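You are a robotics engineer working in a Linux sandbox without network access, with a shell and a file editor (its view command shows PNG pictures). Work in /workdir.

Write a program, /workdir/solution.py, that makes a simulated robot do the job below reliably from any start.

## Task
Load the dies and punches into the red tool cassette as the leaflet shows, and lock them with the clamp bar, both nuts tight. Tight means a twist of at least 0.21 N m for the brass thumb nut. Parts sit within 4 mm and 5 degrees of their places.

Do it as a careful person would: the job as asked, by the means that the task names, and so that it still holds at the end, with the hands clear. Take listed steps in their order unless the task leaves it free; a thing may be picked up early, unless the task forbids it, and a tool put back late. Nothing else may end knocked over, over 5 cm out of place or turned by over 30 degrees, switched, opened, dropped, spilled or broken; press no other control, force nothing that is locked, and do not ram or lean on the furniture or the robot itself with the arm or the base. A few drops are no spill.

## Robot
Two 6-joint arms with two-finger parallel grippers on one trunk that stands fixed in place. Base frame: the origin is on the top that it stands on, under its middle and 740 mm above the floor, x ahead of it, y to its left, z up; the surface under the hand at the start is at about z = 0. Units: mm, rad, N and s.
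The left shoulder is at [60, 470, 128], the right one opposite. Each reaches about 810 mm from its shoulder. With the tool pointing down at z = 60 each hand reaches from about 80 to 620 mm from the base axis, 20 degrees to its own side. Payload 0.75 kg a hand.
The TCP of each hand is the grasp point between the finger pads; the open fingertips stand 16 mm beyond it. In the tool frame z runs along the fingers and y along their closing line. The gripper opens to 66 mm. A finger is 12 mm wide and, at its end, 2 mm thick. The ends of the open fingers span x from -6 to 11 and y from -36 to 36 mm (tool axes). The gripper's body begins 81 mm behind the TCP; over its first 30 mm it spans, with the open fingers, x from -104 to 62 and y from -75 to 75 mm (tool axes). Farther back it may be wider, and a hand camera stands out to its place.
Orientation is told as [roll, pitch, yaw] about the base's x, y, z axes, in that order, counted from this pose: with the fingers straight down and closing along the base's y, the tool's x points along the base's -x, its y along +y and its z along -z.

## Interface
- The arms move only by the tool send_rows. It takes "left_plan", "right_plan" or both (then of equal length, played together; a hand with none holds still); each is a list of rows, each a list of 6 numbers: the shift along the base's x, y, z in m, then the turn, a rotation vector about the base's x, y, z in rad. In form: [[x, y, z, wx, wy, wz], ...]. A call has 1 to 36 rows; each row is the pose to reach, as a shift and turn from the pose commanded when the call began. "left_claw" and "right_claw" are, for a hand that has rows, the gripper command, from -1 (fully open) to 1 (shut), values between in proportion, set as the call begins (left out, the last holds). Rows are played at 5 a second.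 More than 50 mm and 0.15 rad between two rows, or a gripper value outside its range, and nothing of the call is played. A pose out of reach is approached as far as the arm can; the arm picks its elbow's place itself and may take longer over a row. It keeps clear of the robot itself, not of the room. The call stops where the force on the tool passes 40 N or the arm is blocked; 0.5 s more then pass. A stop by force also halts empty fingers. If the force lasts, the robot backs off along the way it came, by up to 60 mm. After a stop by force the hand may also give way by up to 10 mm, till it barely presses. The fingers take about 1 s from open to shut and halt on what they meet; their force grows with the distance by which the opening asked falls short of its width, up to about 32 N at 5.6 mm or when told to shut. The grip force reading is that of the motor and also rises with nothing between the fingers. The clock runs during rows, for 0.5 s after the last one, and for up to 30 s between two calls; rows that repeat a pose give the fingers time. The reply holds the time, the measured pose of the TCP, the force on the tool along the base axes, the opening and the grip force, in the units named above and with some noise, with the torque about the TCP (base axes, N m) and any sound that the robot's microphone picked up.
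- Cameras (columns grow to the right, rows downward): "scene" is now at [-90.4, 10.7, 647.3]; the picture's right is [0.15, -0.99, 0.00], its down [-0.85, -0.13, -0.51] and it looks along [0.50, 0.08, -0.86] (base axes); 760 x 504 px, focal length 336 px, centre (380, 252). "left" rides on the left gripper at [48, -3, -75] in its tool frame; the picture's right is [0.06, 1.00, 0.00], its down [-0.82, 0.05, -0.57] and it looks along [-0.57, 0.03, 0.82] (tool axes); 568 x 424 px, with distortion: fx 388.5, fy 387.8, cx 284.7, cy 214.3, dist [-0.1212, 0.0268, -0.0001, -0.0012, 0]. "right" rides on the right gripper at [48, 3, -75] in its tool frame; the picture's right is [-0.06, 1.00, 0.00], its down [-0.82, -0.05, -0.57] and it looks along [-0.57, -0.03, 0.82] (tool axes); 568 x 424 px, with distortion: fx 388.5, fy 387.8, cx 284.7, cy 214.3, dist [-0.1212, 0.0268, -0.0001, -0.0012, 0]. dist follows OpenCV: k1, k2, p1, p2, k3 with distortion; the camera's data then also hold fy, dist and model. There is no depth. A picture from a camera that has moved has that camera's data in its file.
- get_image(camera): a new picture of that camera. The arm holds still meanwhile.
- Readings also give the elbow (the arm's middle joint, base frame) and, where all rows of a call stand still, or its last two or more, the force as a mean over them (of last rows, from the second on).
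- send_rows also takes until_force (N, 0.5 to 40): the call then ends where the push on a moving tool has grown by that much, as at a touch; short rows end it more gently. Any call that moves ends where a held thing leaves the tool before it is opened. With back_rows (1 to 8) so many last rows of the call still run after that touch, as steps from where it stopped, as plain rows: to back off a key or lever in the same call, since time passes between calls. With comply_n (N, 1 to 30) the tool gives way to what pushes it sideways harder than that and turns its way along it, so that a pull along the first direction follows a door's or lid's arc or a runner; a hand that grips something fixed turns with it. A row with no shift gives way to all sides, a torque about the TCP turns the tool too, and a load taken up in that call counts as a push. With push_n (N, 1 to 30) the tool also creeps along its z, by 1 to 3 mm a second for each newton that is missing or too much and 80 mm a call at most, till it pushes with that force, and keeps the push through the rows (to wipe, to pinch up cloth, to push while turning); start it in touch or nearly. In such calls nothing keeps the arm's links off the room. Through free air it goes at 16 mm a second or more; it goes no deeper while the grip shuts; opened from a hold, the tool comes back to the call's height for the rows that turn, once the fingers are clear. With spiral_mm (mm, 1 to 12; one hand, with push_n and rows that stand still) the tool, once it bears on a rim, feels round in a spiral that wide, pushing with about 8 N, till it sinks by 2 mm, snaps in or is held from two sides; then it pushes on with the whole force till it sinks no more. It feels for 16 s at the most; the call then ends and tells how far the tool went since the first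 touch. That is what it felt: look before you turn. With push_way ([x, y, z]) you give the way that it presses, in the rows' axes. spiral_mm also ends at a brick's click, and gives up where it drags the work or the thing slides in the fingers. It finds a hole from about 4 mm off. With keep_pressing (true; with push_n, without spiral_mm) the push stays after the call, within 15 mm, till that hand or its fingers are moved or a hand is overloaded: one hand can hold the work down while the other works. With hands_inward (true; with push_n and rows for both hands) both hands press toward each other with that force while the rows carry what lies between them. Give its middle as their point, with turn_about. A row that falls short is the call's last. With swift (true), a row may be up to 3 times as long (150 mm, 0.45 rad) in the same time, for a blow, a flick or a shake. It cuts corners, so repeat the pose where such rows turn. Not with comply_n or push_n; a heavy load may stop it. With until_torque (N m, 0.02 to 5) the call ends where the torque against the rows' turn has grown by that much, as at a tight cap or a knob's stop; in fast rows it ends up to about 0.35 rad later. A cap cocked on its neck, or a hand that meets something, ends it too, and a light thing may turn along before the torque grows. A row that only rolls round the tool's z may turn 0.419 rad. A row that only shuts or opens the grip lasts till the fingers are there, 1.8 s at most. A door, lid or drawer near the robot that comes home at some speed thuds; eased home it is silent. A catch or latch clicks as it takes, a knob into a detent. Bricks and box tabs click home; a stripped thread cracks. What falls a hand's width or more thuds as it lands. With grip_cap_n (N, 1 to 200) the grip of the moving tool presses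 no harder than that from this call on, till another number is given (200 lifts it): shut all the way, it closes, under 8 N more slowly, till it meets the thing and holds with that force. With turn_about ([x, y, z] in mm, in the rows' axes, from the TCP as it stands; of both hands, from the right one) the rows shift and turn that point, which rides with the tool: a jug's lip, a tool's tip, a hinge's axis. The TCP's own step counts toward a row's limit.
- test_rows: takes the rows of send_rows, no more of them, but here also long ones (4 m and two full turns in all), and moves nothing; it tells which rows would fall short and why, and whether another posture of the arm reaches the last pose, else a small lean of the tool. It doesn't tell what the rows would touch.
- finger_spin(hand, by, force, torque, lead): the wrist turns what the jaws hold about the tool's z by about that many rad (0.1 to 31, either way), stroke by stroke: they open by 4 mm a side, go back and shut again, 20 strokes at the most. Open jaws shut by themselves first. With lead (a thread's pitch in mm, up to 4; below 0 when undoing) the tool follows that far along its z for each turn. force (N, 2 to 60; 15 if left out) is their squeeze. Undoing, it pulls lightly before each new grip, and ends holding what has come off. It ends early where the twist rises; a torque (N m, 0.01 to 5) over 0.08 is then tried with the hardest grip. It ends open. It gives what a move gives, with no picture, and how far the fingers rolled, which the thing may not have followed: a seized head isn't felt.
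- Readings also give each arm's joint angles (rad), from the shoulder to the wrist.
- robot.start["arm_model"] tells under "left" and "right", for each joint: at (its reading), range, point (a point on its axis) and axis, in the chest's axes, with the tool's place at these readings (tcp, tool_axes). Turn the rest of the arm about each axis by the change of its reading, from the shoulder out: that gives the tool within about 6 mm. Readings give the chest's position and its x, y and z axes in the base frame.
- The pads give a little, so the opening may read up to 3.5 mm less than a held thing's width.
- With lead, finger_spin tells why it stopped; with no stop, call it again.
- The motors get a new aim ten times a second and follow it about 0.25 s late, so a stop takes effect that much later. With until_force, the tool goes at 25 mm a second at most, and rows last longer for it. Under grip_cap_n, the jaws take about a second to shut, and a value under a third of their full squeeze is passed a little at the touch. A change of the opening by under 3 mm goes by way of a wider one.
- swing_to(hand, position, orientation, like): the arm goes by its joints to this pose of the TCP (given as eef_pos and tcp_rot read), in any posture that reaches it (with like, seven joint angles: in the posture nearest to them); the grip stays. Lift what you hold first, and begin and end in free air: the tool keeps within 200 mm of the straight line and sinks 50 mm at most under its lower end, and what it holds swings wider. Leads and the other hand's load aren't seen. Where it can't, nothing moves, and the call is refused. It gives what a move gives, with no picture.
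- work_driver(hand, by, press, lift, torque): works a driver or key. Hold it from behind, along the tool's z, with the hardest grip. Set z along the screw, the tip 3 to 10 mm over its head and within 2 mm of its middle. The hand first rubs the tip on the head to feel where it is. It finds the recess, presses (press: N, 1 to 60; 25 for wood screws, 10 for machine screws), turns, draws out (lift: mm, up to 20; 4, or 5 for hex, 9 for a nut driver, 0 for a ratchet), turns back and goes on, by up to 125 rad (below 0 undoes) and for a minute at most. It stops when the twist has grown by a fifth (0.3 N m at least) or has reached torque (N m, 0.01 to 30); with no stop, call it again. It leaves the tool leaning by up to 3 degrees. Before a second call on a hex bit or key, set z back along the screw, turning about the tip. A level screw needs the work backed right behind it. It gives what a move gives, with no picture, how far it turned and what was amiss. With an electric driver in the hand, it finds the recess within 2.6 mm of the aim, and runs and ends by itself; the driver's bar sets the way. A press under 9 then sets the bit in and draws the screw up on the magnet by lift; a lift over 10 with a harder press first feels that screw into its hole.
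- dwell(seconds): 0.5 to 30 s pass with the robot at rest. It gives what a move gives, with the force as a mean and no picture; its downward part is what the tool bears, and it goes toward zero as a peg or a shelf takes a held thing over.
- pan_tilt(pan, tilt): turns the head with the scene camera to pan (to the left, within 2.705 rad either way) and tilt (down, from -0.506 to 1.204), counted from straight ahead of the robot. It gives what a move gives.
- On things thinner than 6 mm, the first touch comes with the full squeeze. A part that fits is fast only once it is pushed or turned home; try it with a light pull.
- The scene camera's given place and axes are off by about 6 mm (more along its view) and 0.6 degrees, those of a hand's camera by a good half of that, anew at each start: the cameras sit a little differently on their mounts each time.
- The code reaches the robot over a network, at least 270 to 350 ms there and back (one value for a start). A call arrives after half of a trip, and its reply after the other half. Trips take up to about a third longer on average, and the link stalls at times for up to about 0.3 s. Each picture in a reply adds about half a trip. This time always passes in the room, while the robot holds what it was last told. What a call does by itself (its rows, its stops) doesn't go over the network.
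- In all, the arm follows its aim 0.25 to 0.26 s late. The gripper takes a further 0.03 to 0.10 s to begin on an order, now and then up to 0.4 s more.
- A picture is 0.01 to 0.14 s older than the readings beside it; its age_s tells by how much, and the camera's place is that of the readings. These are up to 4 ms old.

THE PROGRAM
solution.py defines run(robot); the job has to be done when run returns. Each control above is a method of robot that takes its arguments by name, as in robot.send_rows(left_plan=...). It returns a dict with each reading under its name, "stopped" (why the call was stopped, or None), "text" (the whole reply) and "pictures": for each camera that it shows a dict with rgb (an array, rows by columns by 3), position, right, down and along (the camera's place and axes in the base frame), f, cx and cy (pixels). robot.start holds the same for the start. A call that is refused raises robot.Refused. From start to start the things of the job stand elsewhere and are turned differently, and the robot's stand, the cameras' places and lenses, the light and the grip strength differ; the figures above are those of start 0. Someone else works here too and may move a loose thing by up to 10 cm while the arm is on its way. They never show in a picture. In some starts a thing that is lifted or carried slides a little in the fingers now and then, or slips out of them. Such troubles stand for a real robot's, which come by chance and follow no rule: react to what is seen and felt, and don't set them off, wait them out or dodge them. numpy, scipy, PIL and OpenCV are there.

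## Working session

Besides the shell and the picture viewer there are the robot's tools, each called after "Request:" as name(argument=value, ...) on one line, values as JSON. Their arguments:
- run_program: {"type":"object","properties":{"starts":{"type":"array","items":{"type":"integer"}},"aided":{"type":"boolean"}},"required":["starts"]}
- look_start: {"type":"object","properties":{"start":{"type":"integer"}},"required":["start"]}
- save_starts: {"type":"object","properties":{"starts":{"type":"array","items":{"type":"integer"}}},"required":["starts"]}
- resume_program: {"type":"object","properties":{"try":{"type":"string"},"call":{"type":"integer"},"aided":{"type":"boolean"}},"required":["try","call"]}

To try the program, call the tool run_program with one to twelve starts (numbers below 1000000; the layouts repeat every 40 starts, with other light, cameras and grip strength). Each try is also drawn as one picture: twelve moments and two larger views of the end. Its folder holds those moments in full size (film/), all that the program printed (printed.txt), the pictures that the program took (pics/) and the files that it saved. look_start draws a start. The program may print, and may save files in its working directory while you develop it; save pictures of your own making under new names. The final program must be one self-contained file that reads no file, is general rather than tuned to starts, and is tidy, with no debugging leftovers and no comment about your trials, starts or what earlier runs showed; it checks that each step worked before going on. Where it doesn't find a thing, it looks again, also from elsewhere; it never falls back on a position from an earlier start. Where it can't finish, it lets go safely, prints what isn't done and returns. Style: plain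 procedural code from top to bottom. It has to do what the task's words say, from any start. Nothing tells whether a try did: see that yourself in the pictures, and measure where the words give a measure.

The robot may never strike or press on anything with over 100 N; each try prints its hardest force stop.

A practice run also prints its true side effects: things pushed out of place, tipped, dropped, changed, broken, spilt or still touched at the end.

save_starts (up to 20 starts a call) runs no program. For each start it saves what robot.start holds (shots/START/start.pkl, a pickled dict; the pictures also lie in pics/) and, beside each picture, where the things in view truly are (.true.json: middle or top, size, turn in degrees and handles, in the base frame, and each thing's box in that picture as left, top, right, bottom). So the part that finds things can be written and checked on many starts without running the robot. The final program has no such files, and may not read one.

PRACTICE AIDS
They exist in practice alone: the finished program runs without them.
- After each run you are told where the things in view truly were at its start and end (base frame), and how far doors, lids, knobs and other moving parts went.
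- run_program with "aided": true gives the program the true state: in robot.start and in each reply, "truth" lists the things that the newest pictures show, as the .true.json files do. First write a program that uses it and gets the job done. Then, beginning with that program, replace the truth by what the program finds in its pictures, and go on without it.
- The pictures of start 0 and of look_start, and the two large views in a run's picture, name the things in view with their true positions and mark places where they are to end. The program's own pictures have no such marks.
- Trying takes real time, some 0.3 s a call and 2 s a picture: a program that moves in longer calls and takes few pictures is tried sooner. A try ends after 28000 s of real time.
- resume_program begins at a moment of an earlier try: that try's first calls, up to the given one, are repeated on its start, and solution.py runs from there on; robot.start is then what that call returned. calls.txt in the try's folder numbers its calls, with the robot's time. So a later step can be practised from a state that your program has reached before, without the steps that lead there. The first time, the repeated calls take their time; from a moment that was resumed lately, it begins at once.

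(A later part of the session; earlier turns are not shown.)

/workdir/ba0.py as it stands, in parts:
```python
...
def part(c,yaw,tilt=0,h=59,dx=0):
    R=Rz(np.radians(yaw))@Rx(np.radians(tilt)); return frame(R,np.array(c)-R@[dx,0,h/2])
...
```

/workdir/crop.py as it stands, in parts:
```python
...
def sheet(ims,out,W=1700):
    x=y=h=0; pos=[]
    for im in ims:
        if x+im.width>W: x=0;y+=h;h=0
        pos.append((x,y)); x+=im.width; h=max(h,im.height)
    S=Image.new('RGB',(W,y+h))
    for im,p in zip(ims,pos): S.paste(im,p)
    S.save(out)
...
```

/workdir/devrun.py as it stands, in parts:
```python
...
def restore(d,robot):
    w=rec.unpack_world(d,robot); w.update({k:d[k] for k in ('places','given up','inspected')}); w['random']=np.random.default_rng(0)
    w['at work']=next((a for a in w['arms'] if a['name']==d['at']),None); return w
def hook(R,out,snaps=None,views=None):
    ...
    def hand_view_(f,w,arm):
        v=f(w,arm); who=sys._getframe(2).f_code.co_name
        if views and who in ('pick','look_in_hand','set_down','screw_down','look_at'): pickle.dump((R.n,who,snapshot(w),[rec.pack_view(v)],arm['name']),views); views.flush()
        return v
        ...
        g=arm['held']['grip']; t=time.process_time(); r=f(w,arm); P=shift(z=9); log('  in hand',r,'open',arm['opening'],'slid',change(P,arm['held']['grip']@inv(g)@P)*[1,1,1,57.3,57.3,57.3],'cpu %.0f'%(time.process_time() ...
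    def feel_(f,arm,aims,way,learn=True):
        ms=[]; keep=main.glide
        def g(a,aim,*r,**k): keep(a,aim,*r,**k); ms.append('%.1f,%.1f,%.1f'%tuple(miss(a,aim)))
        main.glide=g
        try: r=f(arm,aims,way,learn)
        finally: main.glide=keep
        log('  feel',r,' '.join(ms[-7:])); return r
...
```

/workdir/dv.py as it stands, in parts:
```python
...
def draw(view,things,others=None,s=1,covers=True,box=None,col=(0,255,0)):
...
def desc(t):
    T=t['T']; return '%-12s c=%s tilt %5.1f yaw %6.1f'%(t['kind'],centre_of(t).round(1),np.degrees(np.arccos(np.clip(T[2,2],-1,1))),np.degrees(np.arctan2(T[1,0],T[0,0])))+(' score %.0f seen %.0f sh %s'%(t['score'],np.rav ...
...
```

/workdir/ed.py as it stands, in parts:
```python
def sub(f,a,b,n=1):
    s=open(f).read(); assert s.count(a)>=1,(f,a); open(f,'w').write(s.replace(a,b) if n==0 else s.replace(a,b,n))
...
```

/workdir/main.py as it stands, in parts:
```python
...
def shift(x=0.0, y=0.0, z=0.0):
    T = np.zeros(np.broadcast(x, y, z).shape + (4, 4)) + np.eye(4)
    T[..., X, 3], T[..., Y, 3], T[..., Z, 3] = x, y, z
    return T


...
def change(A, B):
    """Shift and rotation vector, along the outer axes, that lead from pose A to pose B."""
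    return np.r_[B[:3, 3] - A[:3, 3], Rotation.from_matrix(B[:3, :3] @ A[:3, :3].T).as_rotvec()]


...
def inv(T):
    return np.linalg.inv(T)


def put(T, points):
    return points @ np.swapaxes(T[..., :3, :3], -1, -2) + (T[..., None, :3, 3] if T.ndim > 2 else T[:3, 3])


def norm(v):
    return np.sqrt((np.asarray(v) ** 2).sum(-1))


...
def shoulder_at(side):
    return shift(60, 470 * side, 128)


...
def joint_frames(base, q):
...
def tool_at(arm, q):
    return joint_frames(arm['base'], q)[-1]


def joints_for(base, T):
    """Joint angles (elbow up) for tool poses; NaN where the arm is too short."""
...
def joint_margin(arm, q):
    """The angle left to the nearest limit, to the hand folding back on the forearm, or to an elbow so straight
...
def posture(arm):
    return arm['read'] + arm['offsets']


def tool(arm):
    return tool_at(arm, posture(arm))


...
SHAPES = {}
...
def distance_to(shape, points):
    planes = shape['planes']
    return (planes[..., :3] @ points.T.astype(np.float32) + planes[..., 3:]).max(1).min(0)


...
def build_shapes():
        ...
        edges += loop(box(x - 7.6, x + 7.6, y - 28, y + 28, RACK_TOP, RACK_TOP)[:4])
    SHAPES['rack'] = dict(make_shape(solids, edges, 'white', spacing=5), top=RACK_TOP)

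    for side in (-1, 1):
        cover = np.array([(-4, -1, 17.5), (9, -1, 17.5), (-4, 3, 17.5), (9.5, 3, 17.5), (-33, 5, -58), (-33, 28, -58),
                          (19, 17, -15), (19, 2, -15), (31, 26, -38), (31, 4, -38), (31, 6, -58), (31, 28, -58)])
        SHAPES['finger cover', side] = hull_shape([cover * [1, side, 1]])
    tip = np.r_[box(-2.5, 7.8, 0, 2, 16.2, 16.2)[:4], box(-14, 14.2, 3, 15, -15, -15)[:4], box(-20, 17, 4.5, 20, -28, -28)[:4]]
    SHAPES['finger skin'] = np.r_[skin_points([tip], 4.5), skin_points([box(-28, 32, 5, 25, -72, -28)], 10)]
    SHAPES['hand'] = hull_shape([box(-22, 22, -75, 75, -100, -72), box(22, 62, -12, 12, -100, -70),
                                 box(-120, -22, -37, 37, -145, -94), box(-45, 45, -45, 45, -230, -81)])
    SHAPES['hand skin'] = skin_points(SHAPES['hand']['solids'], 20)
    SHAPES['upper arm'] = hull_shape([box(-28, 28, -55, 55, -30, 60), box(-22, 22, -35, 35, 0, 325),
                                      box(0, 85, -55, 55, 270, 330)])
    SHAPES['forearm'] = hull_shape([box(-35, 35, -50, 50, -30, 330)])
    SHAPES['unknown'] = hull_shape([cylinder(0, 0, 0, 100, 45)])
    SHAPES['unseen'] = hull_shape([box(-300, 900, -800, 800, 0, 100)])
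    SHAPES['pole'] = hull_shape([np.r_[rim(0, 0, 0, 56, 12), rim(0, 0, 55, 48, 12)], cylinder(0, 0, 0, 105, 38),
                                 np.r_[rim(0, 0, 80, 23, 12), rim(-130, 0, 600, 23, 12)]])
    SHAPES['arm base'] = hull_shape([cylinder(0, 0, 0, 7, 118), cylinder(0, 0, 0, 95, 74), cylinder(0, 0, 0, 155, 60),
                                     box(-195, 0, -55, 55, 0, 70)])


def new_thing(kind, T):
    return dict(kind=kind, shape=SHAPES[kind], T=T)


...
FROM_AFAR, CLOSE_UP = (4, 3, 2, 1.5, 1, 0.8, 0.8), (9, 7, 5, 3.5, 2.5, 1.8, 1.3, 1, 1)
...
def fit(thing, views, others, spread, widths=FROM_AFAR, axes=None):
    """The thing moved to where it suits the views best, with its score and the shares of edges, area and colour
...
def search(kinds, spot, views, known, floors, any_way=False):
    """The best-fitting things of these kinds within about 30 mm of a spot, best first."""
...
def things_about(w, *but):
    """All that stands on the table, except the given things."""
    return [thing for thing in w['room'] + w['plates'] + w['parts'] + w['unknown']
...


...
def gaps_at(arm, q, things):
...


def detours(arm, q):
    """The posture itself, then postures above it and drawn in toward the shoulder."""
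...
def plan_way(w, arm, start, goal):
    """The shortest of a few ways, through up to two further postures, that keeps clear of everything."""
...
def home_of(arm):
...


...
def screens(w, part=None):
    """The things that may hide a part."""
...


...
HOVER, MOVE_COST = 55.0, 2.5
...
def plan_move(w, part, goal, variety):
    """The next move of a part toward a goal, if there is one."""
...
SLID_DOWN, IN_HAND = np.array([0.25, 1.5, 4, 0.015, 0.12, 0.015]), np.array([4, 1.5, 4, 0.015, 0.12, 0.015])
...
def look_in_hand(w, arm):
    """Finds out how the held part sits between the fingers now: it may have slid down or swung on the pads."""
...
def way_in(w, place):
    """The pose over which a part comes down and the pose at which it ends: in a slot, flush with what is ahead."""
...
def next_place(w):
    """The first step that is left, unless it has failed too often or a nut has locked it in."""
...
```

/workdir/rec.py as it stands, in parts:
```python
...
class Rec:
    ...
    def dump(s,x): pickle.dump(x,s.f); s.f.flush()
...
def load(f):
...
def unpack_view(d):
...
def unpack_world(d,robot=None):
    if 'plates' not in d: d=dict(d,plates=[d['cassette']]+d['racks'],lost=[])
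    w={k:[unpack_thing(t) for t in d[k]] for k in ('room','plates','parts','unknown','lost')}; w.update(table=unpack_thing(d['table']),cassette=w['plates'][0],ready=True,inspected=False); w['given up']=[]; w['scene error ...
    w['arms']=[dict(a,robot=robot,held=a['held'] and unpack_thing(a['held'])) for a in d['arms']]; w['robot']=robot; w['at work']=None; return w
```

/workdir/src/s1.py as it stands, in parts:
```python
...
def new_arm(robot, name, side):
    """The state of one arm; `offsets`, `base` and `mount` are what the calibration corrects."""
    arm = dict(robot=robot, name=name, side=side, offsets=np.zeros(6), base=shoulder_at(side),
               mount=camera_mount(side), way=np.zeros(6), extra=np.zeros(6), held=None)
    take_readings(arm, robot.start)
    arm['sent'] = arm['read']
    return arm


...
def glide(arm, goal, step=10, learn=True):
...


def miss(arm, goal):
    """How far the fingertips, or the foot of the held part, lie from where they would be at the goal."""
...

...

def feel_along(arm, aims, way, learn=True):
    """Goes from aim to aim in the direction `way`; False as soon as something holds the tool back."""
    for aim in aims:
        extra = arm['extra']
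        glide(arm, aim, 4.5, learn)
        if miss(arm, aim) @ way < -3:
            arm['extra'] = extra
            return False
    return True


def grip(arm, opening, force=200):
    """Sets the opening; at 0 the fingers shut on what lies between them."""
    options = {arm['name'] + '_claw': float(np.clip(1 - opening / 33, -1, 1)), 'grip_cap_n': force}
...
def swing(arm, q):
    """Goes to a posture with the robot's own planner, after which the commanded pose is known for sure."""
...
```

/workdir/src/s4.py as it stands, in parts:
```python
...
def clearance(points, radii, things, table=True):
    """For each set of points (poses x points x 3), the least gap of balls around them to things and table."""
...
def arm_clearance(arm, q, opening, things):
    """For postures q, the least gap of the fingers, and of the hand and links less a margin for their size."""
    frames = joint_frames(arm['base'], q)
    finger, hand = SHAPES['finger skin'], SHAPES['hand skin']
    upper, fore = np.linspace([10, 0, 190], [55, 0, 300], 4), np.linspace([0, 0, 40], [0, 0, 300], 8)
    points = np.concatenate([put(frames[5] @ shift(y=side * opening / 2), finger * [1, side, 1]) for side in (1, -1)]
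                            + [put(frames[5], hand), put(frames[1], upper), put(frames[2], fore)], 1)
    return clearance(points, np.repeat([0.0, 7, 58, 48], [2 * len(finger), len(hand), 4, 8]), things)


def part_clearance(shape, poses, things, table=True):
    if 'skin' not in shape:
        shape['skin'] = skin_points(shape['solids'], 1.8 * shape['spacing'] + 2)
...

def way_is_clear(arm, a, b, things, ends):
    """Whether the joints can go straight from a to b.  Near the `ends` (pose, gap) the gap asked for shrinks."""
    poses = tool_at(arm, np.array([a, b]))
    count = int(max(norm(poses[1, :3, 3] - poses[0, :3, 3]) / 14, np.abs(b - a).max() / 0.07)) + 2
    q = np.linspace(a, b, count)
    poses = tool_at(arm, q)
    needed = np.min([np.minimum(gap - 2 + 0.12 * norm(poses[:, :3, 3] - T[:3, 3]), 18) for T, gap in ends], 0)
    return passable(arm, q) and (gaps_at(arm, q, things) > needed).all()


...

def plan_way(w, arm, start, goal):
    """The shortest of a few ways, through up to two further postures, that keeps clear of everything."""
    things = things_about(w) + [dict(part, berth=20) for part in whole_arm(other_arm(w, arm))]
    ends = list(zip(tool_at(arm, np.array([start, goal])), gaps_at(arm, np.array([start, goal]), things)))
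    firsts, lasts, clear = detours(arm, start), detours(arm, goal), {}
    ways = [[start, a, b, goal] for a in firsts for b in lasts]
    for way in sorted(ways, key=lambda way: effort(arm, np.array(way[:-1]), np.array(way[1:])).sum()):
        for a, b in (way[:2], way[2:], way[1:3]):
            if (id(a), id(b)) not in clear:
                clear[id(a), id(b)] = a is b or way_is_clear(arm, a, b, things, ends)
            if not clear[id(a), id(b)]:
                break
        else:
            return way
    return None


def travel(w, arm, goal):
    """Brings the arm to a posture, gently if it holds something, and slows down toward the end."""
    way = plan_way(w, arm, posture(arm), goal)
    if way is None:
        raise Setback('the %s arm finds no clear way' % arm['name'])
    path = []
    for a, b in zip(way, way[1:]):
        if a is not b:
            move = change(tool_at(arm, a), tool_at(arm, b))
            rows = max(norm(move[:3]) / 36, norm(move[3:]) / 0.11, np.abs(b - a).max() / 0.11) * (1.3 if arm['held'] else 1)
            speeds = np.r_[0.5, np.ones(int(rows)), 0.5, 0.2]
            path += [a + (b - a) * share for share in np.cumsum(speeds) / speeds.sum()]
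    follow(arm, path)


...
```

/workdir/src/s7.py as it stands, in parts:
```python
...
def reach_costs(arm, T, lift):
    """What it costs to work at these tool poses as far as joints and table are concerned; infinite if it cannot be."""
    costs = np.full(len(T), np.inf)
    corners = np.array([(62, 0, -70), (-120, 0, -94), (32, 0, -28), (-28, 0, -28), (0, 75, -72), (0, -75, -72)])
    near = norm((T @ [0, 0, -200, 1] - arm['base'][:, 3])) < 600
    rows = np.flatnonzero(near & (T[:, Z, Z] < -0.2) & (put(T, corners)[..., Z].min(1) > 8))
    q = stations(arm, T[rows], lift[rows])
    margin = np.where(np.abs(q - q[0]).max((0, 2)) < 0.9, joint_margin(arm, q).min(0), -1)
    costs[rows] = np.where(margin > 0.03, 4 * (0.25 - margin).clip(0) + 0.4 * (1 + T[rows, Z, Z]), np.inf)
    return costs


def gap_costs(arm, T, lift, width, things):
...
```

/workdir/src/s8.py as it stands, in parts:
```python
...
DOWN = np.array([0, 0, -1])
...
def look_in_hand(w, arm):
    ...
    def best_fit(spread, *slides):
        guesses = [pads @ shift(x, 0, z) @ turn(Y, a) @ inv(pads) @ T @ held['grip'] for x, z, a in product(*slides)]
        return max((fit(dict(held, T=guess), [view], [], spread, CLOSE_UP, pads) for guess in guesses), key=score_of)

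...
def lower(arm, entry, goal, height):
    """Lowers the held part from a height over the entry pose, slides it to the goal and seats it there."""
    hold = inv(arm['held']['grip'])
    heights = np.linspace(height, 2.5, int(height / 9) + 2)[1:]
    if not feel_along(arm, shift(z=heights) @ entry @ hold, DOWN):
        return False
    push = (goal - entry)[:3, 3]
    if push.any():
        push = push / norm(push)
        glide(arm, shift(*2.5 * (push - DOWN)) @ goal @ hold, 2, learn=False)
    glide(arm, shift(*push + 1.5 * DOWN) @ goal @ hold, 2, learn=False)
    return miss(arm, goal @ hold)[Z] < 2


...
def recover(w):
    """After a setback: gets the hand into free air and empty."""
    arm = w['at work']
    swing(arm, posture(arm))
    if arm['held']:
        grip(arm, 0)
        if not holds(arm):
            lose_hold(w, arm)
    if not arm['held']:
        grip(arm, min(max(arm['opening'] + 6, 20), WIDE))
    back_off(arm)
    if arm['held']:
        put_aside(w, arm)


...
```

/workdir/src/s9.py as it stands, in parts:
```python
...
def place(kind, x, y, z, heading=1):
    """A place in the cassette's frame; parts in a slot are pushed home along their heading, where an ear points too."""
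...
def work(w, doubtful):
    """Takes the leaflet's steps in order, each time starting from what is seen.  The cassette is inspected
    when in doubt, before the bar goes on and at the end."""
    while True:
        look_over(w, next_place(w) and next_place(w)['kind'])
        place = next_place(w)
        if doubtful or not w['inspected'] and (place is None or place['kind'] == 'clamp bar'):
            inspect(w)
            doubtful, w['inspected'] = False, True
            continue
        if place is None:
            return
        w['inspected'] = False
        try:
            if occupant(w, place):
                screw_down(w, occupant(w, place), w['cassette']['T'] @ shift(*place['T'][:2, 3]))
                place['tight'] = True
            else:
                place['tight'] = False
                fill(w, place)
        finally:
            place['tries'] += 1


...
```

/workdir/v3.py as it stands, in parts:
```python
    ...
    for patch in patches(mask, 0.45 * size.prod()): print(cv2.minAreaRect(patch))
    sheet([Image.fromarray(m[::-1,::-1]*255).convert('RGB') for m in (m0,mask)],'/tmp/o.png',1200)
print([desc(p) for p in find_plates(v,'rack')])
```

```bash
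cd /workdir; cat > self1.py <<'E'
import pickle,re,collections
from dv import *
build_shapes()
D=sum((pickle.load(open('runs/029_start%d/self.pk'%s,'rb')) for s in (80,83)),[])
good,bad,lim=[],[],[]
for side,qs,o in D:
    m=re.search(r'\(row (\d+): ([^;]*); short by ([\d.]+) mm and ([\d.]+)',o['text'])
    if not m:
        if 'every' in o['text']: good+=[(side,q) for q in qs[12:]]
        else: print(o['text'][:200])
        continue
    k=int(m[1])-1; good+=[(side,q) for q in qs[12:k]]
    (bad if 'body' in m[2] else lim).append((side,qs[k],float(m[3]),float(m[4]),k,m[2],qs[k-1]))
print(len(good),len(bad),len(lim),collections.Counter(l[5] for l in lim))
for l in lim[:6]: print(l[0],l[1],l[2:6])
pickle.dump((good,bad),open('/tmp/self.pk','wb'))
pole=new_thing('pole',np.eye(4))
def feats(side,q):
    arm=dict(base=shoulder_at(side)); F=joint_frames(arm['base'],q); base=new_thing('arm base',shift(60,470*side))
    hand=put(F[5],SHAPES['hand skin']); fin=np.concatenate([put(F[5]@shift(y=s*33),SHAPES['finger skin']*[1,s,1]) for s in(1,-1)])
    d=lambda th,P:distance_to(th['shape'],put(inv(th['T']),P)).min()
    ua=new_thing('upper arm',F[1]); fa=put(F[2],np.linspace([0,0,40],[0,0,300],8))
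    return np.array([d(base,hand),d(base,fin),d(ua,hand),d(ua,fin),d(pole,hand),d(pole,fin),d(pole,fa)-48])
np.set_printoptions(precision=0)
for b in sorted(bad,key=lambda b:b[2])[:40]:
    T=joint_frames(shoulder_at(b[0]),b[1])[5]; print('%2d'%b[0],' '.join('%5.2f'%x for x in b[1]),'%3.0f %.2f'%(b[2],b[3]),T[:3,3],feats(b[0],b[1]))
E
python self1.py | cut -c1-170
```

```text
12155 149 208 Counter({'joint 6 at its end (1 is at the shoulder)': 138, 'joint 5 at its end (1 is at the shoulder)': 57, 'the arm is stretched': 13})
-1 [ 1.79 -0.38  1.63 -0.42  1.74 -1.66] (13.0, 1.344, 7, 'joint 6 at its end (1 is at the shoulder)')
1 [ 1.64 -0.19  1.63 -0.32  1.72 -1.55] (6.0, 1.606, 14, 'joint 6 at its end (1 is at the shoulder)')
-1 [-1.63 -0.36  1.6   0.04  1.42  1.79] (15.0, 1.257, 8, 'joint 6 at its end (1 is at the shoulder)')
1 [-0.75 -0.3   1.5  -0.84  1.58  2.38] (15.0, 3.089, 11, 'joint 5 at its end (1 is at the shoulder)')
-1 [-1.46 -0.46  2.31  0.51  1.07  1.5 ] (6.0, 1.257, 21, 'joint 6 at its end (1 is at the shoulder)')
1 [-1.41 -0.36  1.6  -0.06  1.61  1.91] (11.0, 1.222, 8, 'joint 6 at its end (1 is at the shoulder)')
-1  1.79  0.28  1.40 -0.59  1.58  0.65   3 0.00 [ 80. -37. 203.] [251. 261. 203. 225. -16.  13. -14.]
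-1  1.71  0.06  1.70  0.22  1.24  0.92   3 0.00 [-35. -76. 177.] [223. 216. 205. 235.  -6.  -1.  58.]
-1  1.68 -0.07  1.58  0.35  1.11  2.14   3 0.00 [-49. -41. 285.] [223. 273. 205. 273.  20. -12. 103.]
-1  1.31  0.54  1.55  0.81  1.60  0.15   3 0.00 [ 22. -54.  91.] [249. 235. 209. 232.  34.  -4.  95.]
-1  1.66  0.16  1.40 -0.23  1.55 -1.22   4 0.00 [ 67. -54. 223.] [253. 237. 207. 229. -16.  62.  49.]
-1  1.71  0.23  1.68 -0.50  1.03  0.15   4 0.02 [ 77.  -8. 131.] [250. 287. 216. 294.  -4.  -4.  17.]
 1 -0.16 -0.00  2.36  0.31  1.70 -0.58   4 0.02 [185. 511. 101.] [ 70.  38. 102.  66. 412. 421. 394.]
-1  1.83  0.00  1.78 -0.31  1.31  0.13   4 0.02 [  23. -102.  176.] [225. 215. 211. 240. -16.  61.  64.]
 1 -1.81 -0.16  1.64  0.05  0.41 -1.84   4 0.00 [-54. -15. 398.] [252. 338. 222. 358.  32. -21. 115.]
 1 -1.83  0.15  1.33  0.01  2.07  0.04   4 0.02 [-19. 157. 259.] [235. 228. 172. 189. -15.  86.  21.]
 1  0.51 -0.16  2.54 -0.24  1.08  1.63   4 0.02 [219. 510.  30.] [ 34.  17.  76.  70. 458. 455. 413.]
 1  1.10 -0.46  2.64  0.52  1.38 -1.71   5 0.02 [ 17. 603.  91.] [ 11.  12.  34.  13. 491. 487. 339.]
-1  2.01  0.12  1.59 -0.92  1.53  1.69   5 0.02 [ 41. -56. 258.] [248. 243. 200. 217.  -9.   4.  49.]
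 1 -1.10 -0.15  2.47 -0.31  1.67 -2.11   5 0.02 [ 46. 362. 104.] [ 47.  27.  62.  31. 211. 263. 217.]
 1 -1.87  0.37  1.28 -0.41  2.04 -0.04   5 0.02 [-116.  148.  205.] [259. 226. 174. 192. -17.  53. -41.]
-1 -0.84 -0.05  2.57 -0.57  1.30  0.04   5 0.02 [  61. -627.   49.] [ 35.  17.  73.  53. 520. 515. 445.]
-1 -0.60 -0.61  2.63 -0.42  1.62 -2.18   5 0.02 [  62. -571.  119.] [ 17.  16.  20.  16. 413. 497. 324.]
-1 -1.14 -0.48  2.71  0.71  1.78 -0.16   6 0.02 [ 187. -442.  145.] [-10.  -4.  10.  -1. 444. 411. 331.]
-1 -2.81 -1.22  2.71 -0.59  1.88 -1.98   6 0.00 [  35. -366.  149.] [  4.   2.   2.   4. 312. 302. 372.]
-1  0.55 -0.18  2.53  0.28  1.16  1.44   6 0.02 [ 163. -347.   42.] [ 32.  31.  74.  67. 288. 299. 335.]
-1  1.98  0.12  1.21 -0.95  1.75 -0.33   6 0.00 [ 57. -59. 374.] [271. 278. 196. 226. -14.  59.  45.]
 1 -0.77  0.01  2.33 -0.12  1.85  1.58   6 0.02 [118. 380. 120.] [ 70.  15.  99.  44. 212. 291. 292.]
 1 -1.65  0.56  1.18  0.20  2.09 -0.06   6 0.02 [ 64.  88. 150.] [251. 244. 172. 190.  -8.   9.   6.]
 1 -1.63  0.14  1.42 -0.28  1.76  0.81   6 0.02 [-18. 108. 229.] [246. 226. 195. 199. -13.  36.  61.]
-1  1.38  0.40  1.73  0.81  0.82 -0.32   6 0.02 [49. 30. 62.] [258. 313. 211. 314.  10. -10.  67.]
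 1  0.81 -0.29  2.50 -0.17  1.63 -0.18   6 0.02 [143. 509. 102.] [ 37.  -4.  69.  21. 488. 458. 387.]
 1 -0.32 -0.18  2.53 -0.39  1.64 -1.90   6 0.02 [112. 374. 101.] [ 30.  18.  50.  25. 318. 319. 376.]
-1 -1.60 -0.31  2.71 -0.46  1.02 -2.83   7 0.02 [ -20. -592.   30.] [-29.   9.  -4.  56. 446. 506. 378.]
-1  1.76 -0.04  1.83 -0.29  0.97 -0.54   7 0.02 [ 29. -52. 184.] [214. 219. 195. 252. -13.  45.  77.]
-1  0.54  0.11  2.37 -0.15  1.62  0.97   7 0.04 [ 172. -438.   70.] [ 69.  20.  98.  58. 335. 337. 336.]
 1 -1.80 -0.21  1.60 -0.65  0.74  0.23   7 0.02 [-125.   45.  407.] [267. 313. 216. 337.  45.   3. 134.]
 1  0.58 -0.18  2.68  0.73  0.63  2.71   7 0.02 [193. 651.  12.] [  8.  49.  37. 119. 485. 543. 405.]
-1  0.37 -0.47  2.64 -0.39  1.16  2.91   7 0.02 [ 210. -486.   67.] [ 16.  19.  18.  43. 354. 394. 366.]
-1  1.68 -0.11  1.50  0.33  0.86 -0.86   8 0.02 [-43.  -3. 369.] [269. 311. 208. 317.  24. -11. 122.]
-1  2.44 -1.03  2.79 -0.58  1.35  0.23   8 0.02 [  66. -336.  109.] [ -7.  -4.   3.  11. 234. 270. 329.]
-1  1.74  0.13  1.58  0.03  1.44  0.94   8 0.02 [-12. -84. 175.] [239. 212. 208. 225.  -8.   0.  34.]
-1  1.78 -0.04  1.41  0.01  1.23  1.07   8 0.02 [-34. -36. 316.] [263. 279. 203. 274.   8. -17.  88.]
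-1  1.73  0.61  1.15 -0.67  1.01  1.67   8 0.02 [ 69. 133. 130.] [344. 387. 186. 303. -19.  31. -35.]
 1 -1.68  0.41  1.08  0.48  2.09  1.07   9 0.02 [ 99.  77. 242.] [271. 236. 159. 162. -16.  82.  16.]
-1  1.86  0.17  1.22 -0.56  1.55 -1.24   9 0.02 [ 34. -19. 303.] [275. 286. 188. 233. -12.  24.  21.]
```

```bash
cd /workdir; cat > self2.py <<'E'
from dv import *
from scipy.optimize import minimize
good,bad=pickle.load(open('/tmp/self.pk','rb'))
def own(side,q): return norm(joint_frames(shoulder_at(side),q)[5][:2,3])>230
G=np.array([q for s,q in good]); G=G[G[:,2]>2.0]
B=np.array([b[1] for b in bad if own(*b[:2]) and b[1][2]>1.9]); sh=np.array([b[2] for b in bad if own(*b[:2]) and b[1][2]>1.9])
print(len(G),len(B))
FG,FB=joint_frames(shift(z=128),G)[5],joint_frames(shift(z=128),B)[5]
def d(F,p):
    P=put(F,np.linspace([p[0],0,p[1]],[p[4],0,p[2]],12)); z=np.clip(P[...,2],0,p[3]); return norm(P-z[...,None]*[0,0,1]).min(1)
def loss(p):
    return np.abs(d(FB,p)+sh*.8-p[5]).mean()+ (p[5]-d(FG,p)).clip(0).sum()/len(B)*2
best=min((minimize(loss,[0,a,b,c,0,130],method='Powell') for a in(-150,-80) for b in (-30,10) for c in (60,128)),key=lambda r:r.fun)
p=best.x; print(best.fun,p); print(np.sort(d(FB,p))[::-1][:30].round()); print(np.sort(d(FG,p))[:60:2].round())
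np.set_printoptions(precision=2)
for i in np.argsort(-d(FB,p))[:8]: print(B[i],sh[i],FB[i,:3,3],FB[i,:3,2],d(FB,p)[i])
for p in ([0,-100,0,128,0],[0,-200,0,128,0],[0,-100,16,128,0],[0,-100,-30,128,0]):
    t=np.sort(d(FB,p))[::-1]; print(p,t[:10].round(),[(d(FG,p)<x).sum() for x in t[:10:3]])
q=np.array([[-.421,-.283,2.601,.351,1.119,.674]]); print(d(joint_frames(shift(z=128),q)[5],best.x))
E
python self2.py | cut -c1-200
```

```text
3925 65
14.867714222897224 [-143.09 -266.9   -50.58   27.59   -3.09  174.74]
[195. 192. 191. 190. 187. 186. 184. 184. 184. 184. 182. 182. 181. 180. 180. 179. 179. 179. 178. 175. 175. 175. 175. 175. 173. 173. 173. 172. 172. 171.]
[157. 164. 165. 167. 169. 169. 170. 174. 175. 176. 177. 177. 178. 179. 180. 181. 181. 182. 183. 184. 185. 185. 185. 185. 186. 186. 186. 187. 188. 188.]
[-0.71 -0.72  2.69  0.71  1.89  0.07] 15.0 [ 88.83  86.26 167.73] [-0.02  0.83 -0.55] 194.6817786803193
[-0.16 -0.    2.36  0.31  1.7  -0.58] 4.0 [124.95  40.52 100.57] [-0.71  0.41 -0.57] 192.43098949321117
[-0.77  0.01  2.33 -0.12  1.85  1.58] 6.0 [ 58.21 -90.04 120.21] [-0.7   0.52 -0.49] 190.5986427507149
[ 0.04 -0.23  2.45 -0.25  1.45  2.25] 11.0 [134.91 -43.38  85.54] [-0.47 -0.27 -0.84] 190.34375065750876
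[ 1.17 -0.43  2.53 -0.33  1.37  2.34] 11.0 [109.06  92.06  93.92] [ 0.18 -0.4  -0.9 ] 187.4986770663308
[ 0.06 -0.24  2.79  0.99  0.99 -1.12] 13.0 [128.4  147.92  41.76] [-0.12  0.69 -0.71] 185.59445060647707
[ 0.51 -0.16  2.54 -0.24  1.08  1.63] 4.0 [158.7   40.5   29.76] [-0.16 -0.33 -0.93] 184.19779463363707
[ 2.82 -0.02  2.41 -0.37  1.64  2.89] 17.0 [-83.   102.69  93.14] [ 0.81  0.11 -0.58] 183.88455064337768
[0, -100, 0, 128, 0] [201. 201. 170. 168. 165. 165. 164. 161. 161. 157.] [np.int64(896), np.int64(390), np.int64(349), np.int64(280)]
[0, -200, 0, 128, 0] [192. 179. 170. 168. 165. 164. 164. 161. 157. 156.] [np.int64(748), np.int64(393), np.int64(353), np.int64(263)]
[0, -100, 16, 128, 0] [201. 201. 170. 168. 165. 165. 161. 160. 157. 157.] [np.int64(948), np.int64(447), np.int64(367), np.int64(327)]
[0, -100, -30, 128, 0] [201. 201. 171. 170. 168. 168. 165. 165. 161. 160.] [np.int64(732), np.int64(309), np.int64(266), np.int64(203)]
[175.16]
```

```bash
cd /workdir; cat >> self2.py <<'E'
build_shapes()
S=np.r_[SHAPES['hand skin'],np.concatenate([(SHAPES['finger skin'][::3]+[0,33,0])*[1,s,1] for s in(1,-1)])]
PG,PB=put(FG,S),put(FB,S)
UG,UB=[put(inv(joint_frames(shift(z=128),Q)[1]),P) for Q,P in((G,PG),(B,PB))]
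def cyl(P,H): return np.hypot(norm(P[...,:2]),(P[...,2]-H).clip(0)).min(1)
def ua(U): return np.hypot(norm(U[...,:2]-[10,0]),np.maximum(-U[...,2],U[...,2]-300).clip(0)).min(1)
res=[]
for H in (0,40,80,120,160):
  for R in range(70,170,5):
    for Ru in range(0,130,10):
        fb=np.minimum(cyl(PB,H)-R,ua(UB)-Ru); 
        if (fb+sh*.5>0).sum()<=2: res.append(((np.minimum(cyl(PG,H)-R,ua(UG)-Ru)<0).sum(),H,R,Ru,np.sort(fb+sh*.5)[::-1][:3]))
for r in sorted(res,key=lambda r:r[0])[:6]: print(r)
P=put(joint_frames(shift(z=128),q)[5],S); print([cyl(P,H) for H in (0,40,80,120)],ua(put(inv(joint_frames(shift(z=128),q)[1]),P)))
E
python self2.py | tail -7| cut -c1-200
```

```text
(np.int64(86), 40, 125, 0, array([ 0.53,  0.17, -0.57]))
(np.int64(86), 40, 125, 10, array([ 0.53,  0.17, -0.57]))
(np.int64(86), 40, 125, 20, array([ 0.53,  0.17, -0.57]))
(np.int64(86), 40, 125, 30, array([ 0.53,  0.17, -0.57]))
(np.int64(86), 40, 125, 40, array([ 0.53,  0.17, -0.57]))
(np.int64(87), 40, 125, 50, array([ 0.17, -0.57, -1.14]))
[array([122.92]), array([111.8]), array([99.18]), array([90.72])] [81.85]
```

```bash
cd /workdir; cat > d1.py <<'E'
from dv import *
import rec,devrun
build_shapes()
n,tag,d=[s for s in rec.load('runs/028_start83/snaps.pk') if s[0]==202][0]; w=devrun.restore(d,None)
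pl=next_place(w); part=[p for p in w['parts'] if p['kind']==pl['kind']][0]; e,g=way_in(w,pl)
m=plan_move(w,part,g,.5); arm=m['arm']; print(m['cost'],m['opening'],arm['opening'])
q=joints_for(arm['base'], part['T'] @ m['grasp'] @ shift(z=-HOVER)); print(q,posture(arm)-home_of(arm))
for op in (m['opening'],m['opening']+.5):
  for st in (home_of(arm),posture(arm)):
    way=plan_way(w,dict(arm,opening=op),st,q); print(way and np.array(way[1:3]))
print(gaps_at(dict(arm,opening=m['opening']),np.array(detours(arm,q)),things_about(w)),np.array(detours(arm,q)),tool_at(arm,q))
E
python d1.py
```

```text
7.664830842578256 34.5 32.4
[ 1.72  0.18  2.05 -0.47  1.34 -0.69] [-0.  0.  0. -0. -0. -0.]
[[ 0.17 -0.52  1.88  0.    1.78  0.17]
 [ 1.72  0.13  2.02 -0.46  1.41 -0.73]]
[[ 0.17 -0.52  1.89 -0.    1.78  0.17]
 [ 1.72  0.13  2.02 -0.46  1.41 -0.73]]
[[ 0.17 -0.52  1.88  0.    1.78  0.17]
 [ 1.72  0.13  2.02 -0.46  1.41 -0.73]]
[[ 0.17 -0.52  1.89 -0.    1.78  0.17]
 [ 1.72  0.13  2.02 -0.46  1.41 -0.73]]
[ 16.03  23.23  23.49  22.29  24.6   28.48  18.19  19.38  42.42 245.59 247.42] [[ 1.72  0.18  2.05 -0.47  1.34 -0.69]
 [ 1.72  0.13  2.02 -0.46  1.41 -0.73]
 [ 1.71  0.08  1.97 -0.46  1.5  -0.78]
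 [ 1.71  0.03  1.9  -0.46  1.6  -0.83]
 [ 1.71 -0.02  1.78 -0.47  1.75 -0.9 ]
 [ 1.71 -0.04  1.61 -0.49  1.93 -1.  ]
 [ 1.72  0.08  2.02 -0.4   1.38 -0.69]
 [ 1.72 -0.01  1.99 -0.33  1.42 -0.69]
 [ 1.72 -0.2   1.93 -0.19  1.5  -0.69]
 [ 1.72 -0.45  1.85  0.    1.6  -0.69]
 [ 0.45 -0.4   1.85  0.    1.6  -0.69]] [[   0.71   -0.5     0.49  105.07]
 [  -0.41   -0.87   -0.28 -180.5 ]
 [   0.57    0.     -0.82   64.42]
 [   0.      0.      0.      1.  ]]
```

```bash
cd /workdir; cat > d1.py <<'E'
from dv import *
import rec,devrun
build_shapes()
n,tag,d=[s for s in rec.load('runs/028_start83/snaps.pk') if s[0]==202][0]; w=devrun.restore(d,None)
pl=next_place(w); part=[p for p in w['parts'] if p['kind']==pl['kind']][0]; e,g=way_in(w,pl)
d2=[s for s in rec.load('runs/028_start83/snaps.pk') if s[0]==203][0][2]; w2=devrun.restore(d2,None)
for k in range(6):
    m=plan_move(w,part,g,.5); arm=w2['arms'][1]
    q=joints_for(arm['base'], part['T'] @ m['grasp'] @ shift(z=-HOVER))
    r=[plan_way(w2,dict(arm,opening=op),st,q) is not None for op in (m['opening'],arm['opening']) for st in (home_of(arm),posture(arm))]
    print('%.1f'%m['cost'],q,r,gaps_at(arm,np.array(detours(arm,q)),things_about(w2))[:8],joint_margin(arm,q))
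E
python d1.py
```

```text
7.7 [ 1.72  0.18  2.05 -0.47  1.34 -0.69] [True, False, True, False] [16.03 23.23 23.49 22.29 24.6  28.48 18.19 19.38] 0.7442259794378785
7.2 [ 1.72  0.18  2.05 -0.47  1.34 -0.69] [True, False, True, False] [16.03 23.23 23.49 22.29 24.6  28.48 18.19 19.38] 0.7442259794378785
7.7 [ 1.72  0.18  2.05 -0.47  1.34 -0.69] [True, False, True, False] [16.03 23.23 23.49 22.29 24.6  28.48 18.19 19.38] 0.7442259794378785
7.4 [ 1.72  0.18  2.05 -0.47  1.34 -0.69] [True, False, True, False] [16.03 23.23 23.49 22.29 24.6  28.48 18.19 19.38] 0.7442259794378785
7.3 [ 1.72  0.18  2.05 -0.47  1.34 -0.69] [True, False, True, False] [16.03 23.23 23.49 22.29 24.6  28.48 18.19 19.38] 0.7442259794378785
7.5 [ 1.72  0.18  2.05 -0.47  1.34 -0.69] [True, False, True, False] [16.03 23.23 23.49 22.29 24.6  28.48 18.19 19.38] 0.7442259794378785
```

```bash
cd /workdir; cat > d2.py <<'E'
from dv import *
import rec,sys
build_shapes()
ims=[]
for run in sys.argv[1].split(','):
  for n,who,d,vs,a in rec.load('runs/%s/views.pk'%run):
    if n in map(int,sys.argv[2].split(',')) and who=='look_in_hand':
        w=rec.unpack_world(d); arm=[x for x in w['arms'] if x['name']==a][0]; v=rec.unpack_view(vs[0]); main.hand_view=lambda *a:v
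        g=arm['held']['grip'].copy(); T=tool(arm)
        b=fit(dict(arm['held'],T=T@g),[v],[],IN_HAND*.3,CLOSE_UP,T)
        r=main.look_in_hand(w,arm)
        print(n,r,desc(b),change(g,arm['held']['grip'])*[1,1,1,57,57,57])
        ims.append(draw(v,[dict(arm['held'],T=T@arm['held']['grip'])],s=2,box=(130,150,490,460)).resize((600,516)))
sheet(ims[:12],'/tmp/o.png',1250)
E
python d2.py 028_start99 244,256
```

```text
244 True red die      c=[261.   44.2 107.2] tilt   0.1 yaw  -90.5 score 70 seen 110 sh [0.7 1.  0. ] [ 0.27  0.02  0.66 -0.12  0.23 -0.07]
256 False red die      c=[260.   45.2  53.4] tilt   0.4 yaw  -90.4 score 46 seen 110 sh [0.48 1.   0.  ] [0. 0. 0. 0. 0. 0.]
```

View /tmp/o.png

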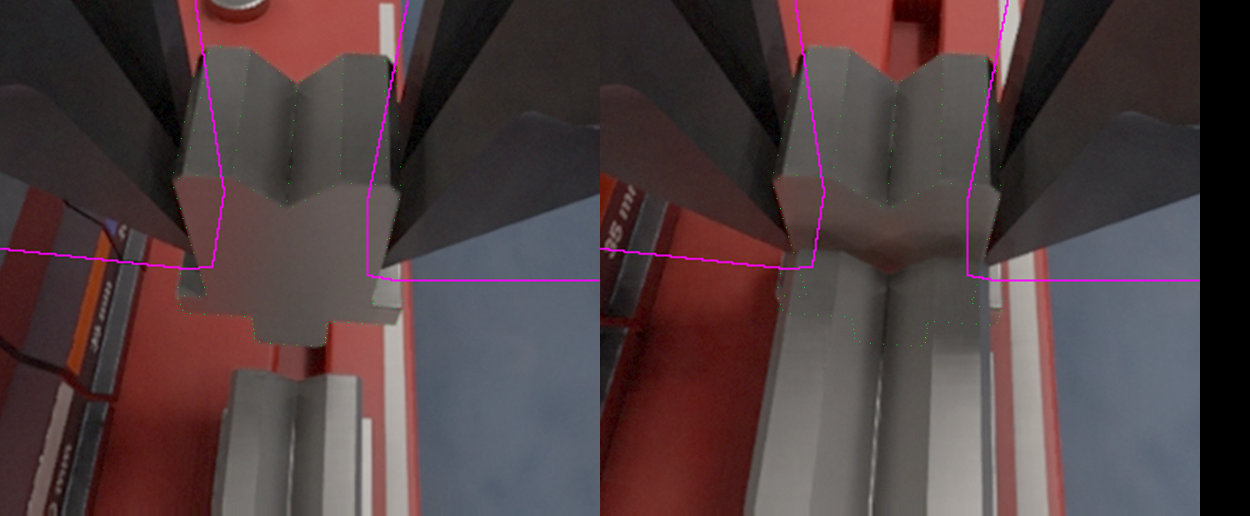

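```bash
cd /workdir; python - <<'E'
from ed import *
sub('src/s8.py',"fit(dict(held, T=guess), [view], [], spread, CLOSE_UP, pads)","fit(dict(held, T=guess), [view], screens(w), spread, CLOSE_UP, pads)")
sub('src/s8.py',"""    glide(arm, shift(*push + 1.5 * DOWN) @ goal @ hold, 2, learn=False)
    return miss(arm, goal @ hold)[Z] < 2
""","""    for depth in (1.5, 3.5):
        glide(arm, shift(*push + depth * DOWN) @ goal @ hold, 2, learn=False)
        if miss(arm, goal @ hold)[Z] < 2:
            return True
    return False
""")
sub('src/s1.py',"""        extra = arm['extra']
        glide(arm, aim, 4.5, learn)
        if miss(arm, aim) @ way < -3:
            arm['extra'] = extra
            return False
    return True
""","""        extra = arm['extra']
        for _ in range(2):
            glide(arm, aim, 4.5)
            if miss(arm, aim) @ way > -3:
                break
        else:
            arm['extra'] = extra
            return False
    return True
""")
sub('src/s1.py',"def feel_along(arm, aims, way, learn=True):","def feel_along(arm, aims, way):")
sub('devrun.py',"def feel_(f,arm,aims,way,learn=True):","def feel_(f,arm,aims,way):")
sub('devrun.py',"r=f(arm,aims,way,learn)","r=f(arm,aims,way)")
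sub('src/s1.py',"extra=np.zeros(6), held=None)","extra=np.zeros(6), held=None, failures=[])")
sub('src/s4.py','''    """For postures q, the least gap of the fingers, and of the hand and links less a margin for their size."""''','''    """For postures q, the least gap of the fingers, and of the hand and links less a margin for their size.
    The robot itself keeps the hand out of a dome over the arm's base."""''')
sub('src/s4.py',"""    points = np.concatenate([put(frames[5] @ shift(y=side * opening / 2), finger * [1, side, 1]) for side in (1, -1)]
                            + [put(frames[5], hand), put(frames[1], upper), put(frames[2], fore)], 1)
    return clearance(points, np.repeat([0.0, 7, 58, 48], [2 * len(finger), len(hand), 4, 8]), things)
""","""    points = np.concatenate([put(frames[5] @ shift(y=side * opening / 2), finger * [1, side, 1]) for side in (1, -1)]
                            + [put(frames[5], hand)], 1)
    dome = np.hypot(norm(points[..., :2] - arm['base'][:2, 3]), (points[..., Z] - 40).clip(0)).min(1) - 130
    points = np.concatenate([points, put(frames[1], upper), put(frames[2], fore)], 1)
    radii = np.repeat([0.0, 7, 58, 48], [2 * len(finger), len(hand), len(upper), len(fore)])
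    return np.minimum(clearance(points, radii, things), dome)
""")
sub('src/s4.py',"def way_is_clear(arm, a, b, things, ends):","def way_is_clear(arm, a, b, things, ends, berth):")
sub('src/s4.py',"""Near the `ends` (pose, gap) the gap asked for shrinks.""","""Near the `ends` (pose, gap) the berth shrinks.""")
sub('src/s4.py',"np.minimum(gap - 2 + 0.12 * norm(poses[:, :3, 3] - T[:3, 3]), 18) for T, gap in ends], 0)","np.minimum(gap - 2 + berth * norm(poses[:, :3, 3] - T[:3, 3]) / 150, berth) for T, gap in ends], 0)")
sub('src/s4.py',"def plan_way(w, arm, start, goal):","def plan_way(w, arm, start, goal, berth=18):")
sub('src/s4.py',"way_is_clear(arm, a, b, things, ends)\n","way_is_clear(arm, a, b, things, ends, berth)\n")
sub('src/s4.py',"    way = plan_way(w, arm, posture(arm), goal)\n","    way = plan_way(w, arm, posture(arm), goal) or plan_way(w, arm, posture(arm), goal, 10)\n")
sub('src/s7.py',"""4 * (0.25 - margin).clip(0) + 0.4 * (1 + T[rows, Z, Z]), np.inf)
""","""4 * (0.25 - margin).clip(0) + 0.4 * (1 + T[rows, Z, Z]), np.inf)
    for failure in arm['failures']:
        costs[rows] += 1.5 * (np.abs(q - failure).max(-1).min(0) < 0.3)
""")
sub('src/s7.py','''"""What it costs to work at these tool poses as far as joints and table are concerned; infinite if it cannot be."""''','''"""What it costs to work at these tool poses as far as joints and table are concerned; infinite if it cannot be.
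    Postures like those in which the step has failed cost more."""''')
sub('src/s8.py',"""    arm = w['at work']
    swing(arm, posture(arm))
""","""    arm = w['at work']
    arm['failures'].append(posture(arm))
    swing(arm, posture(arm))
""")
sub('src/s9.py',"""        w['inspected'] = False
        try:""","""        w['inspected'] = False
        for arm in w['arms'] if place['tries'] == 0 else []:
            arm['failures'] = []
        try:""")
sub('rec.py',"w['arms']=[dict(a,robot=robot,","w['arms']=[dict({'failures':[]}|a,robot=robot,")
E
./build.sh; cat tplan.py; (time python tplan.py $(seq 0 19) > /tmp/tp0.txt 2>&1) 2>&1 | grep real & (python tplan.py $(seq 20 39) > /tmp/tp1.txt 2>&1); wait; cat /tmp/tp0.txt /tmp/tp1.txt | cut -c1-200
```

```text
from dv import *
import rec,sys
build_shapes(); W=pickle.load(open('worlds.pk','rb'))
def world(s):
    w=rec.unpack_world(W[s]); w.update({'places':leaflet(),'random':np.random.default_rng(0),'lost at':[]})
    w['room'][0]['berth']=5
    for a in w['arms']: a['read']=home_of(a); a['sent']=a['read']
    for p in w['parts']:
        for _ in range(20):
            g=lambda T:part_clearance(p['shape'],T,things_about(w,p),False)
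            if g(p['T'][None])[0]>0: break
            a=np.arange(8)*np.pi/4; c=shift(np.cos(a),np.sin(a))@p['T']; p['T']=c[g(c).argmax()]
    return w
if __name__=='__main__':
  for s in map(int,sys.argv[1:]):
    w=world(s); out=[]; t0=time.time()
    class Done(Exception): pass
    def pick(w,part,move):
        G=move['grasp']; out.append('%s%s%s%d/%.0f:%.1f'%('' if move['last'] else '*',''.join(x[0] for x in part['kind'].split()),move['arm']['name'][0].upper(),np.degrees(np.arccos(-G[2,2])),move['width'],move['cost'])+('!' if move['opening']<move['width']+9 else '')); part['T']=move['goal']
    main.pick=pick; main.set_down=lambda *a:None
    for pl in w['places']:
        for k in range(5):
            if occupant(w,pl): break
            try: main.fill(w,pl)
            except Setback as e:
                out.append('FAIL(%s)'%pl['kind']); p=[p for p in w['parts'] if p['kind']==pl['kind'] and not any(p is occupant(w,o) for o in w['places'])][0]; out.append(desc(p)); p['T']=way_in(w,pl)[1]; break
        else: out.append('LOOP')
    print(s,'%.0fs'%(time.time()-t0),' '.join(out),flush=True)
real	0m33.296s
Traceback (most recent call last):
  File "/workdir/tplan.py", line 24, in <module>
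    try: main.fill(w,pl)
         ~~~~~~~~~^^^^^^
  File "/workdir/main.py", line 1817, in fill
    raise Setback('there is no way to bring the %s to its place' % place['kind'])
main.Setback: there is no way to bring the green die to its place

During handling of the above exception, another exception occurred:

Traceback (most recent call last):
  File "/workdir/tplan.py", line 26, in <module>
    out.append('FAIL(%s)'%pl['kind']); p=[p for p in w['parts'] if p['kind']==pl['kind'] and not any(p is occupant(w,o) for o in w['places'])][0]; out.append(desc(p)); p['T']=way_in(w,pl)[1]; break
                                         ~~~~~~~~~~~~~~~~~~~~~~~~~~~~~~~~~~~~~~~~~~~~~~~~~~~~~~~~~~~~~~~~~~~~~~~~~~~~~~~~~~~~~~~~~~~~~~~~~~~~~^^^
IndexError: list index out of range
20 18s epL7/26:2.8 epR7/26:2.6 opR29/26:3.4 *bpR67/24:9.4! bpL14/26:2.7 gdL0/26:2.5 rdL0/26:2.5 bdL7/26:2.6 ydL14/26:2.7 cbR22/15:2.9 nL0/30:2.8 nR0/30:2.8
21 14s epR15/26:3.3 epR0/26:2.5 opR7/26:2.6 bpR0/26:2.5 gdL7/40:2.9 rdL14/26:2.7 bdL14/26:2.7 ydL22/26:2.8 cbR7/15:2.6 nL0/30:2.8 nR0/30:2.8
22 9s epR22/14:3.6 epR59/40:5.4 opR14/26:2.7 bpR37/26:3.2 gdL0/40:2.8 rdL37/26:5.0 bdL14/26:2.8 ydR0/26:2.5 cbL22/15:2.8 nL0/30:2.8 nR0/30:2.8
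23 9s epR7/26:2.6 epR0/26:2.5 opR7/26:2.6 bpR0/26:2.5 gdL22/26:2.8 rdL14/26:2.7 bdL22/26:3.0 ydL29/26:3.1 cbL29/15:3.0 nL37/30:3.6 nR0/30:2.8
24 31s epL29/26:3.4 *epR7/26:5.7 epR37/26:3.1 *opR7/26:5.8 opL0/26:2.5 bpR59/14:5.2 bdL7/26:2.6 *gdL150/40:17.8! gdL45/40:3.6 rdL15/26:2.7 bdL0/26:2.5 ydL0/26:2.5 cbL0/15:2.5 nL0/30:2.8 nL0/30:2.8
25 10s epR15/26:2.7 epR7/26:2.7 opR22/26:3.1 bpR0/26:2.5 gdL0/26:2.5 rdL0/26:2.5 bdL14/26:2.7 ydL22/26:2.8 cbR7/15:2.6 nL0/30:2.8 nR7/30:3.0
26 12s *epR0/26:5.5 epR29/26:3.0 epR7/26:2.6 opR22/26:3.1 *bpR67/24:6.9 bpR14/26:2.7 gdL7/26:2.6 rdL0/26:2.5 bdL0/26:2.6 ydL7/26:2.7 cbL37/15:3.1 nL0/30:2.8 nR0/30:2.8
27 11s *epR0/26:5.1 epL0/26:2.5 epR59/40:5.2 opL22/26:2.8 bpR22/26:2.8 gdL0/26:2.5 rdL7/26:2.7 bdL7/26:2.6 ydL14/26:2.7 cbL22/15:2.8 nL7/30:3.0 nR0/30:2.8
28 16s epR29/26:3.2 epR7/26:2.6 opR22/26:3.0 bpR15/26:2.7 gdL14/26:2.7 rdL0/26:2.5 bdL7/26:2.6 ydL22/26:2.8 cbL29/15:3.0 nL15/30:4.3 nR0/30:2.8
29 10s epR7/26:2.6 epR0/26:2.5 opR7/26:2.6 bpR0/26:2.5 gdL37/26:3.8 rdL14/26:2.7 bdL29/26:3.0 *ydL7/26:5.4 ydR0/26:2.5 cbL29/15:3.0 nL0/30:2.8 nR0/30:2.8
30 15s epR15/26:2.7 epR0/26:2.5 opR7/26:2.6 bpR7/14:3.6 gdL0/26:2.5 rdL0/26:2.5 *bdL97/50:10.0 *bdL44/50:6.3 bdL14/26:2.7 ydL29/26:3.0 cbR22/15:2.8 nL0/30:2.8 nR0/30:2.8
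31 8s epR22/26:3.6 epR37/40:4.5 opR22/26:3.3 bpR22/26:2.8 gdL0/26:2.5 rdL0/26:2.5 bdL7/26:2.6 ydR14/26:2.7 cbL22/15:2.8 nL0/30:2.8 nR0/30:2.8
32 10s epR15/26:2.7 epR0/26:2.5 opR7/26:2.6 bpR0/26:2.5 gdL29/26:3.0 rdL14/26:2.7 *bdL67/50:7.5 bdL29/26:3.0 ydR14/26:2.7 cbR7/15:2.6 nL0/30:2.8 nR0/30:2.9
33 23s *epR14/26:5.2 epL0/26:2.5 epR14/14:5.3 opL22/26:3.0 bpR29/26:3.0 gdL0/26:2.5 *rdL67/26:7.5 rdL0/26:2.5 *bdL97/50:10.4 *bdL44/50:6.1 bdL0/26:2.5 ydL0/26:2.5 cbR37/15:3.1 nL29/30:3.4 nL14/30:3.2
Traceback (most recent call last):
  File "/workdir/tplan.py", line 24, in <module>
    try: main.fill(w,pl)
         ~~~~~~~~~^^^^^^
  File "/workdir/main.py", line 1817, in fill
    raise Setback('there is no way to bring the %s to its place' % place['kind'])
main.Setback: there is no way to bring the yellow die to its place

During handling of the above exception, another exception occurred:

Traceback (most recent call last):
  File "/workdir/tplan.py", line 26, in <module>
    out.append('FAIL(%s)'%pl['kind']); p=[p for p in w['parts'] if p['kind']==pl['kind'] and not any(p is occupant(w,o) for o in w['places'])][0]; out.append(desc(p)); p['T']=way_in(w,pl)[1]; break
                                         ~~~~~~~~~~~~~~~~~~~~~~~~~~~~~~~~~~~~~~~~~~~~~~~~~~~~~~~~~~~~~~~~~~~~~~~~~~~~~~~~~~~~~~~~~~~~~~~~~~~~~^^^
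IndexError: list index out of range
```

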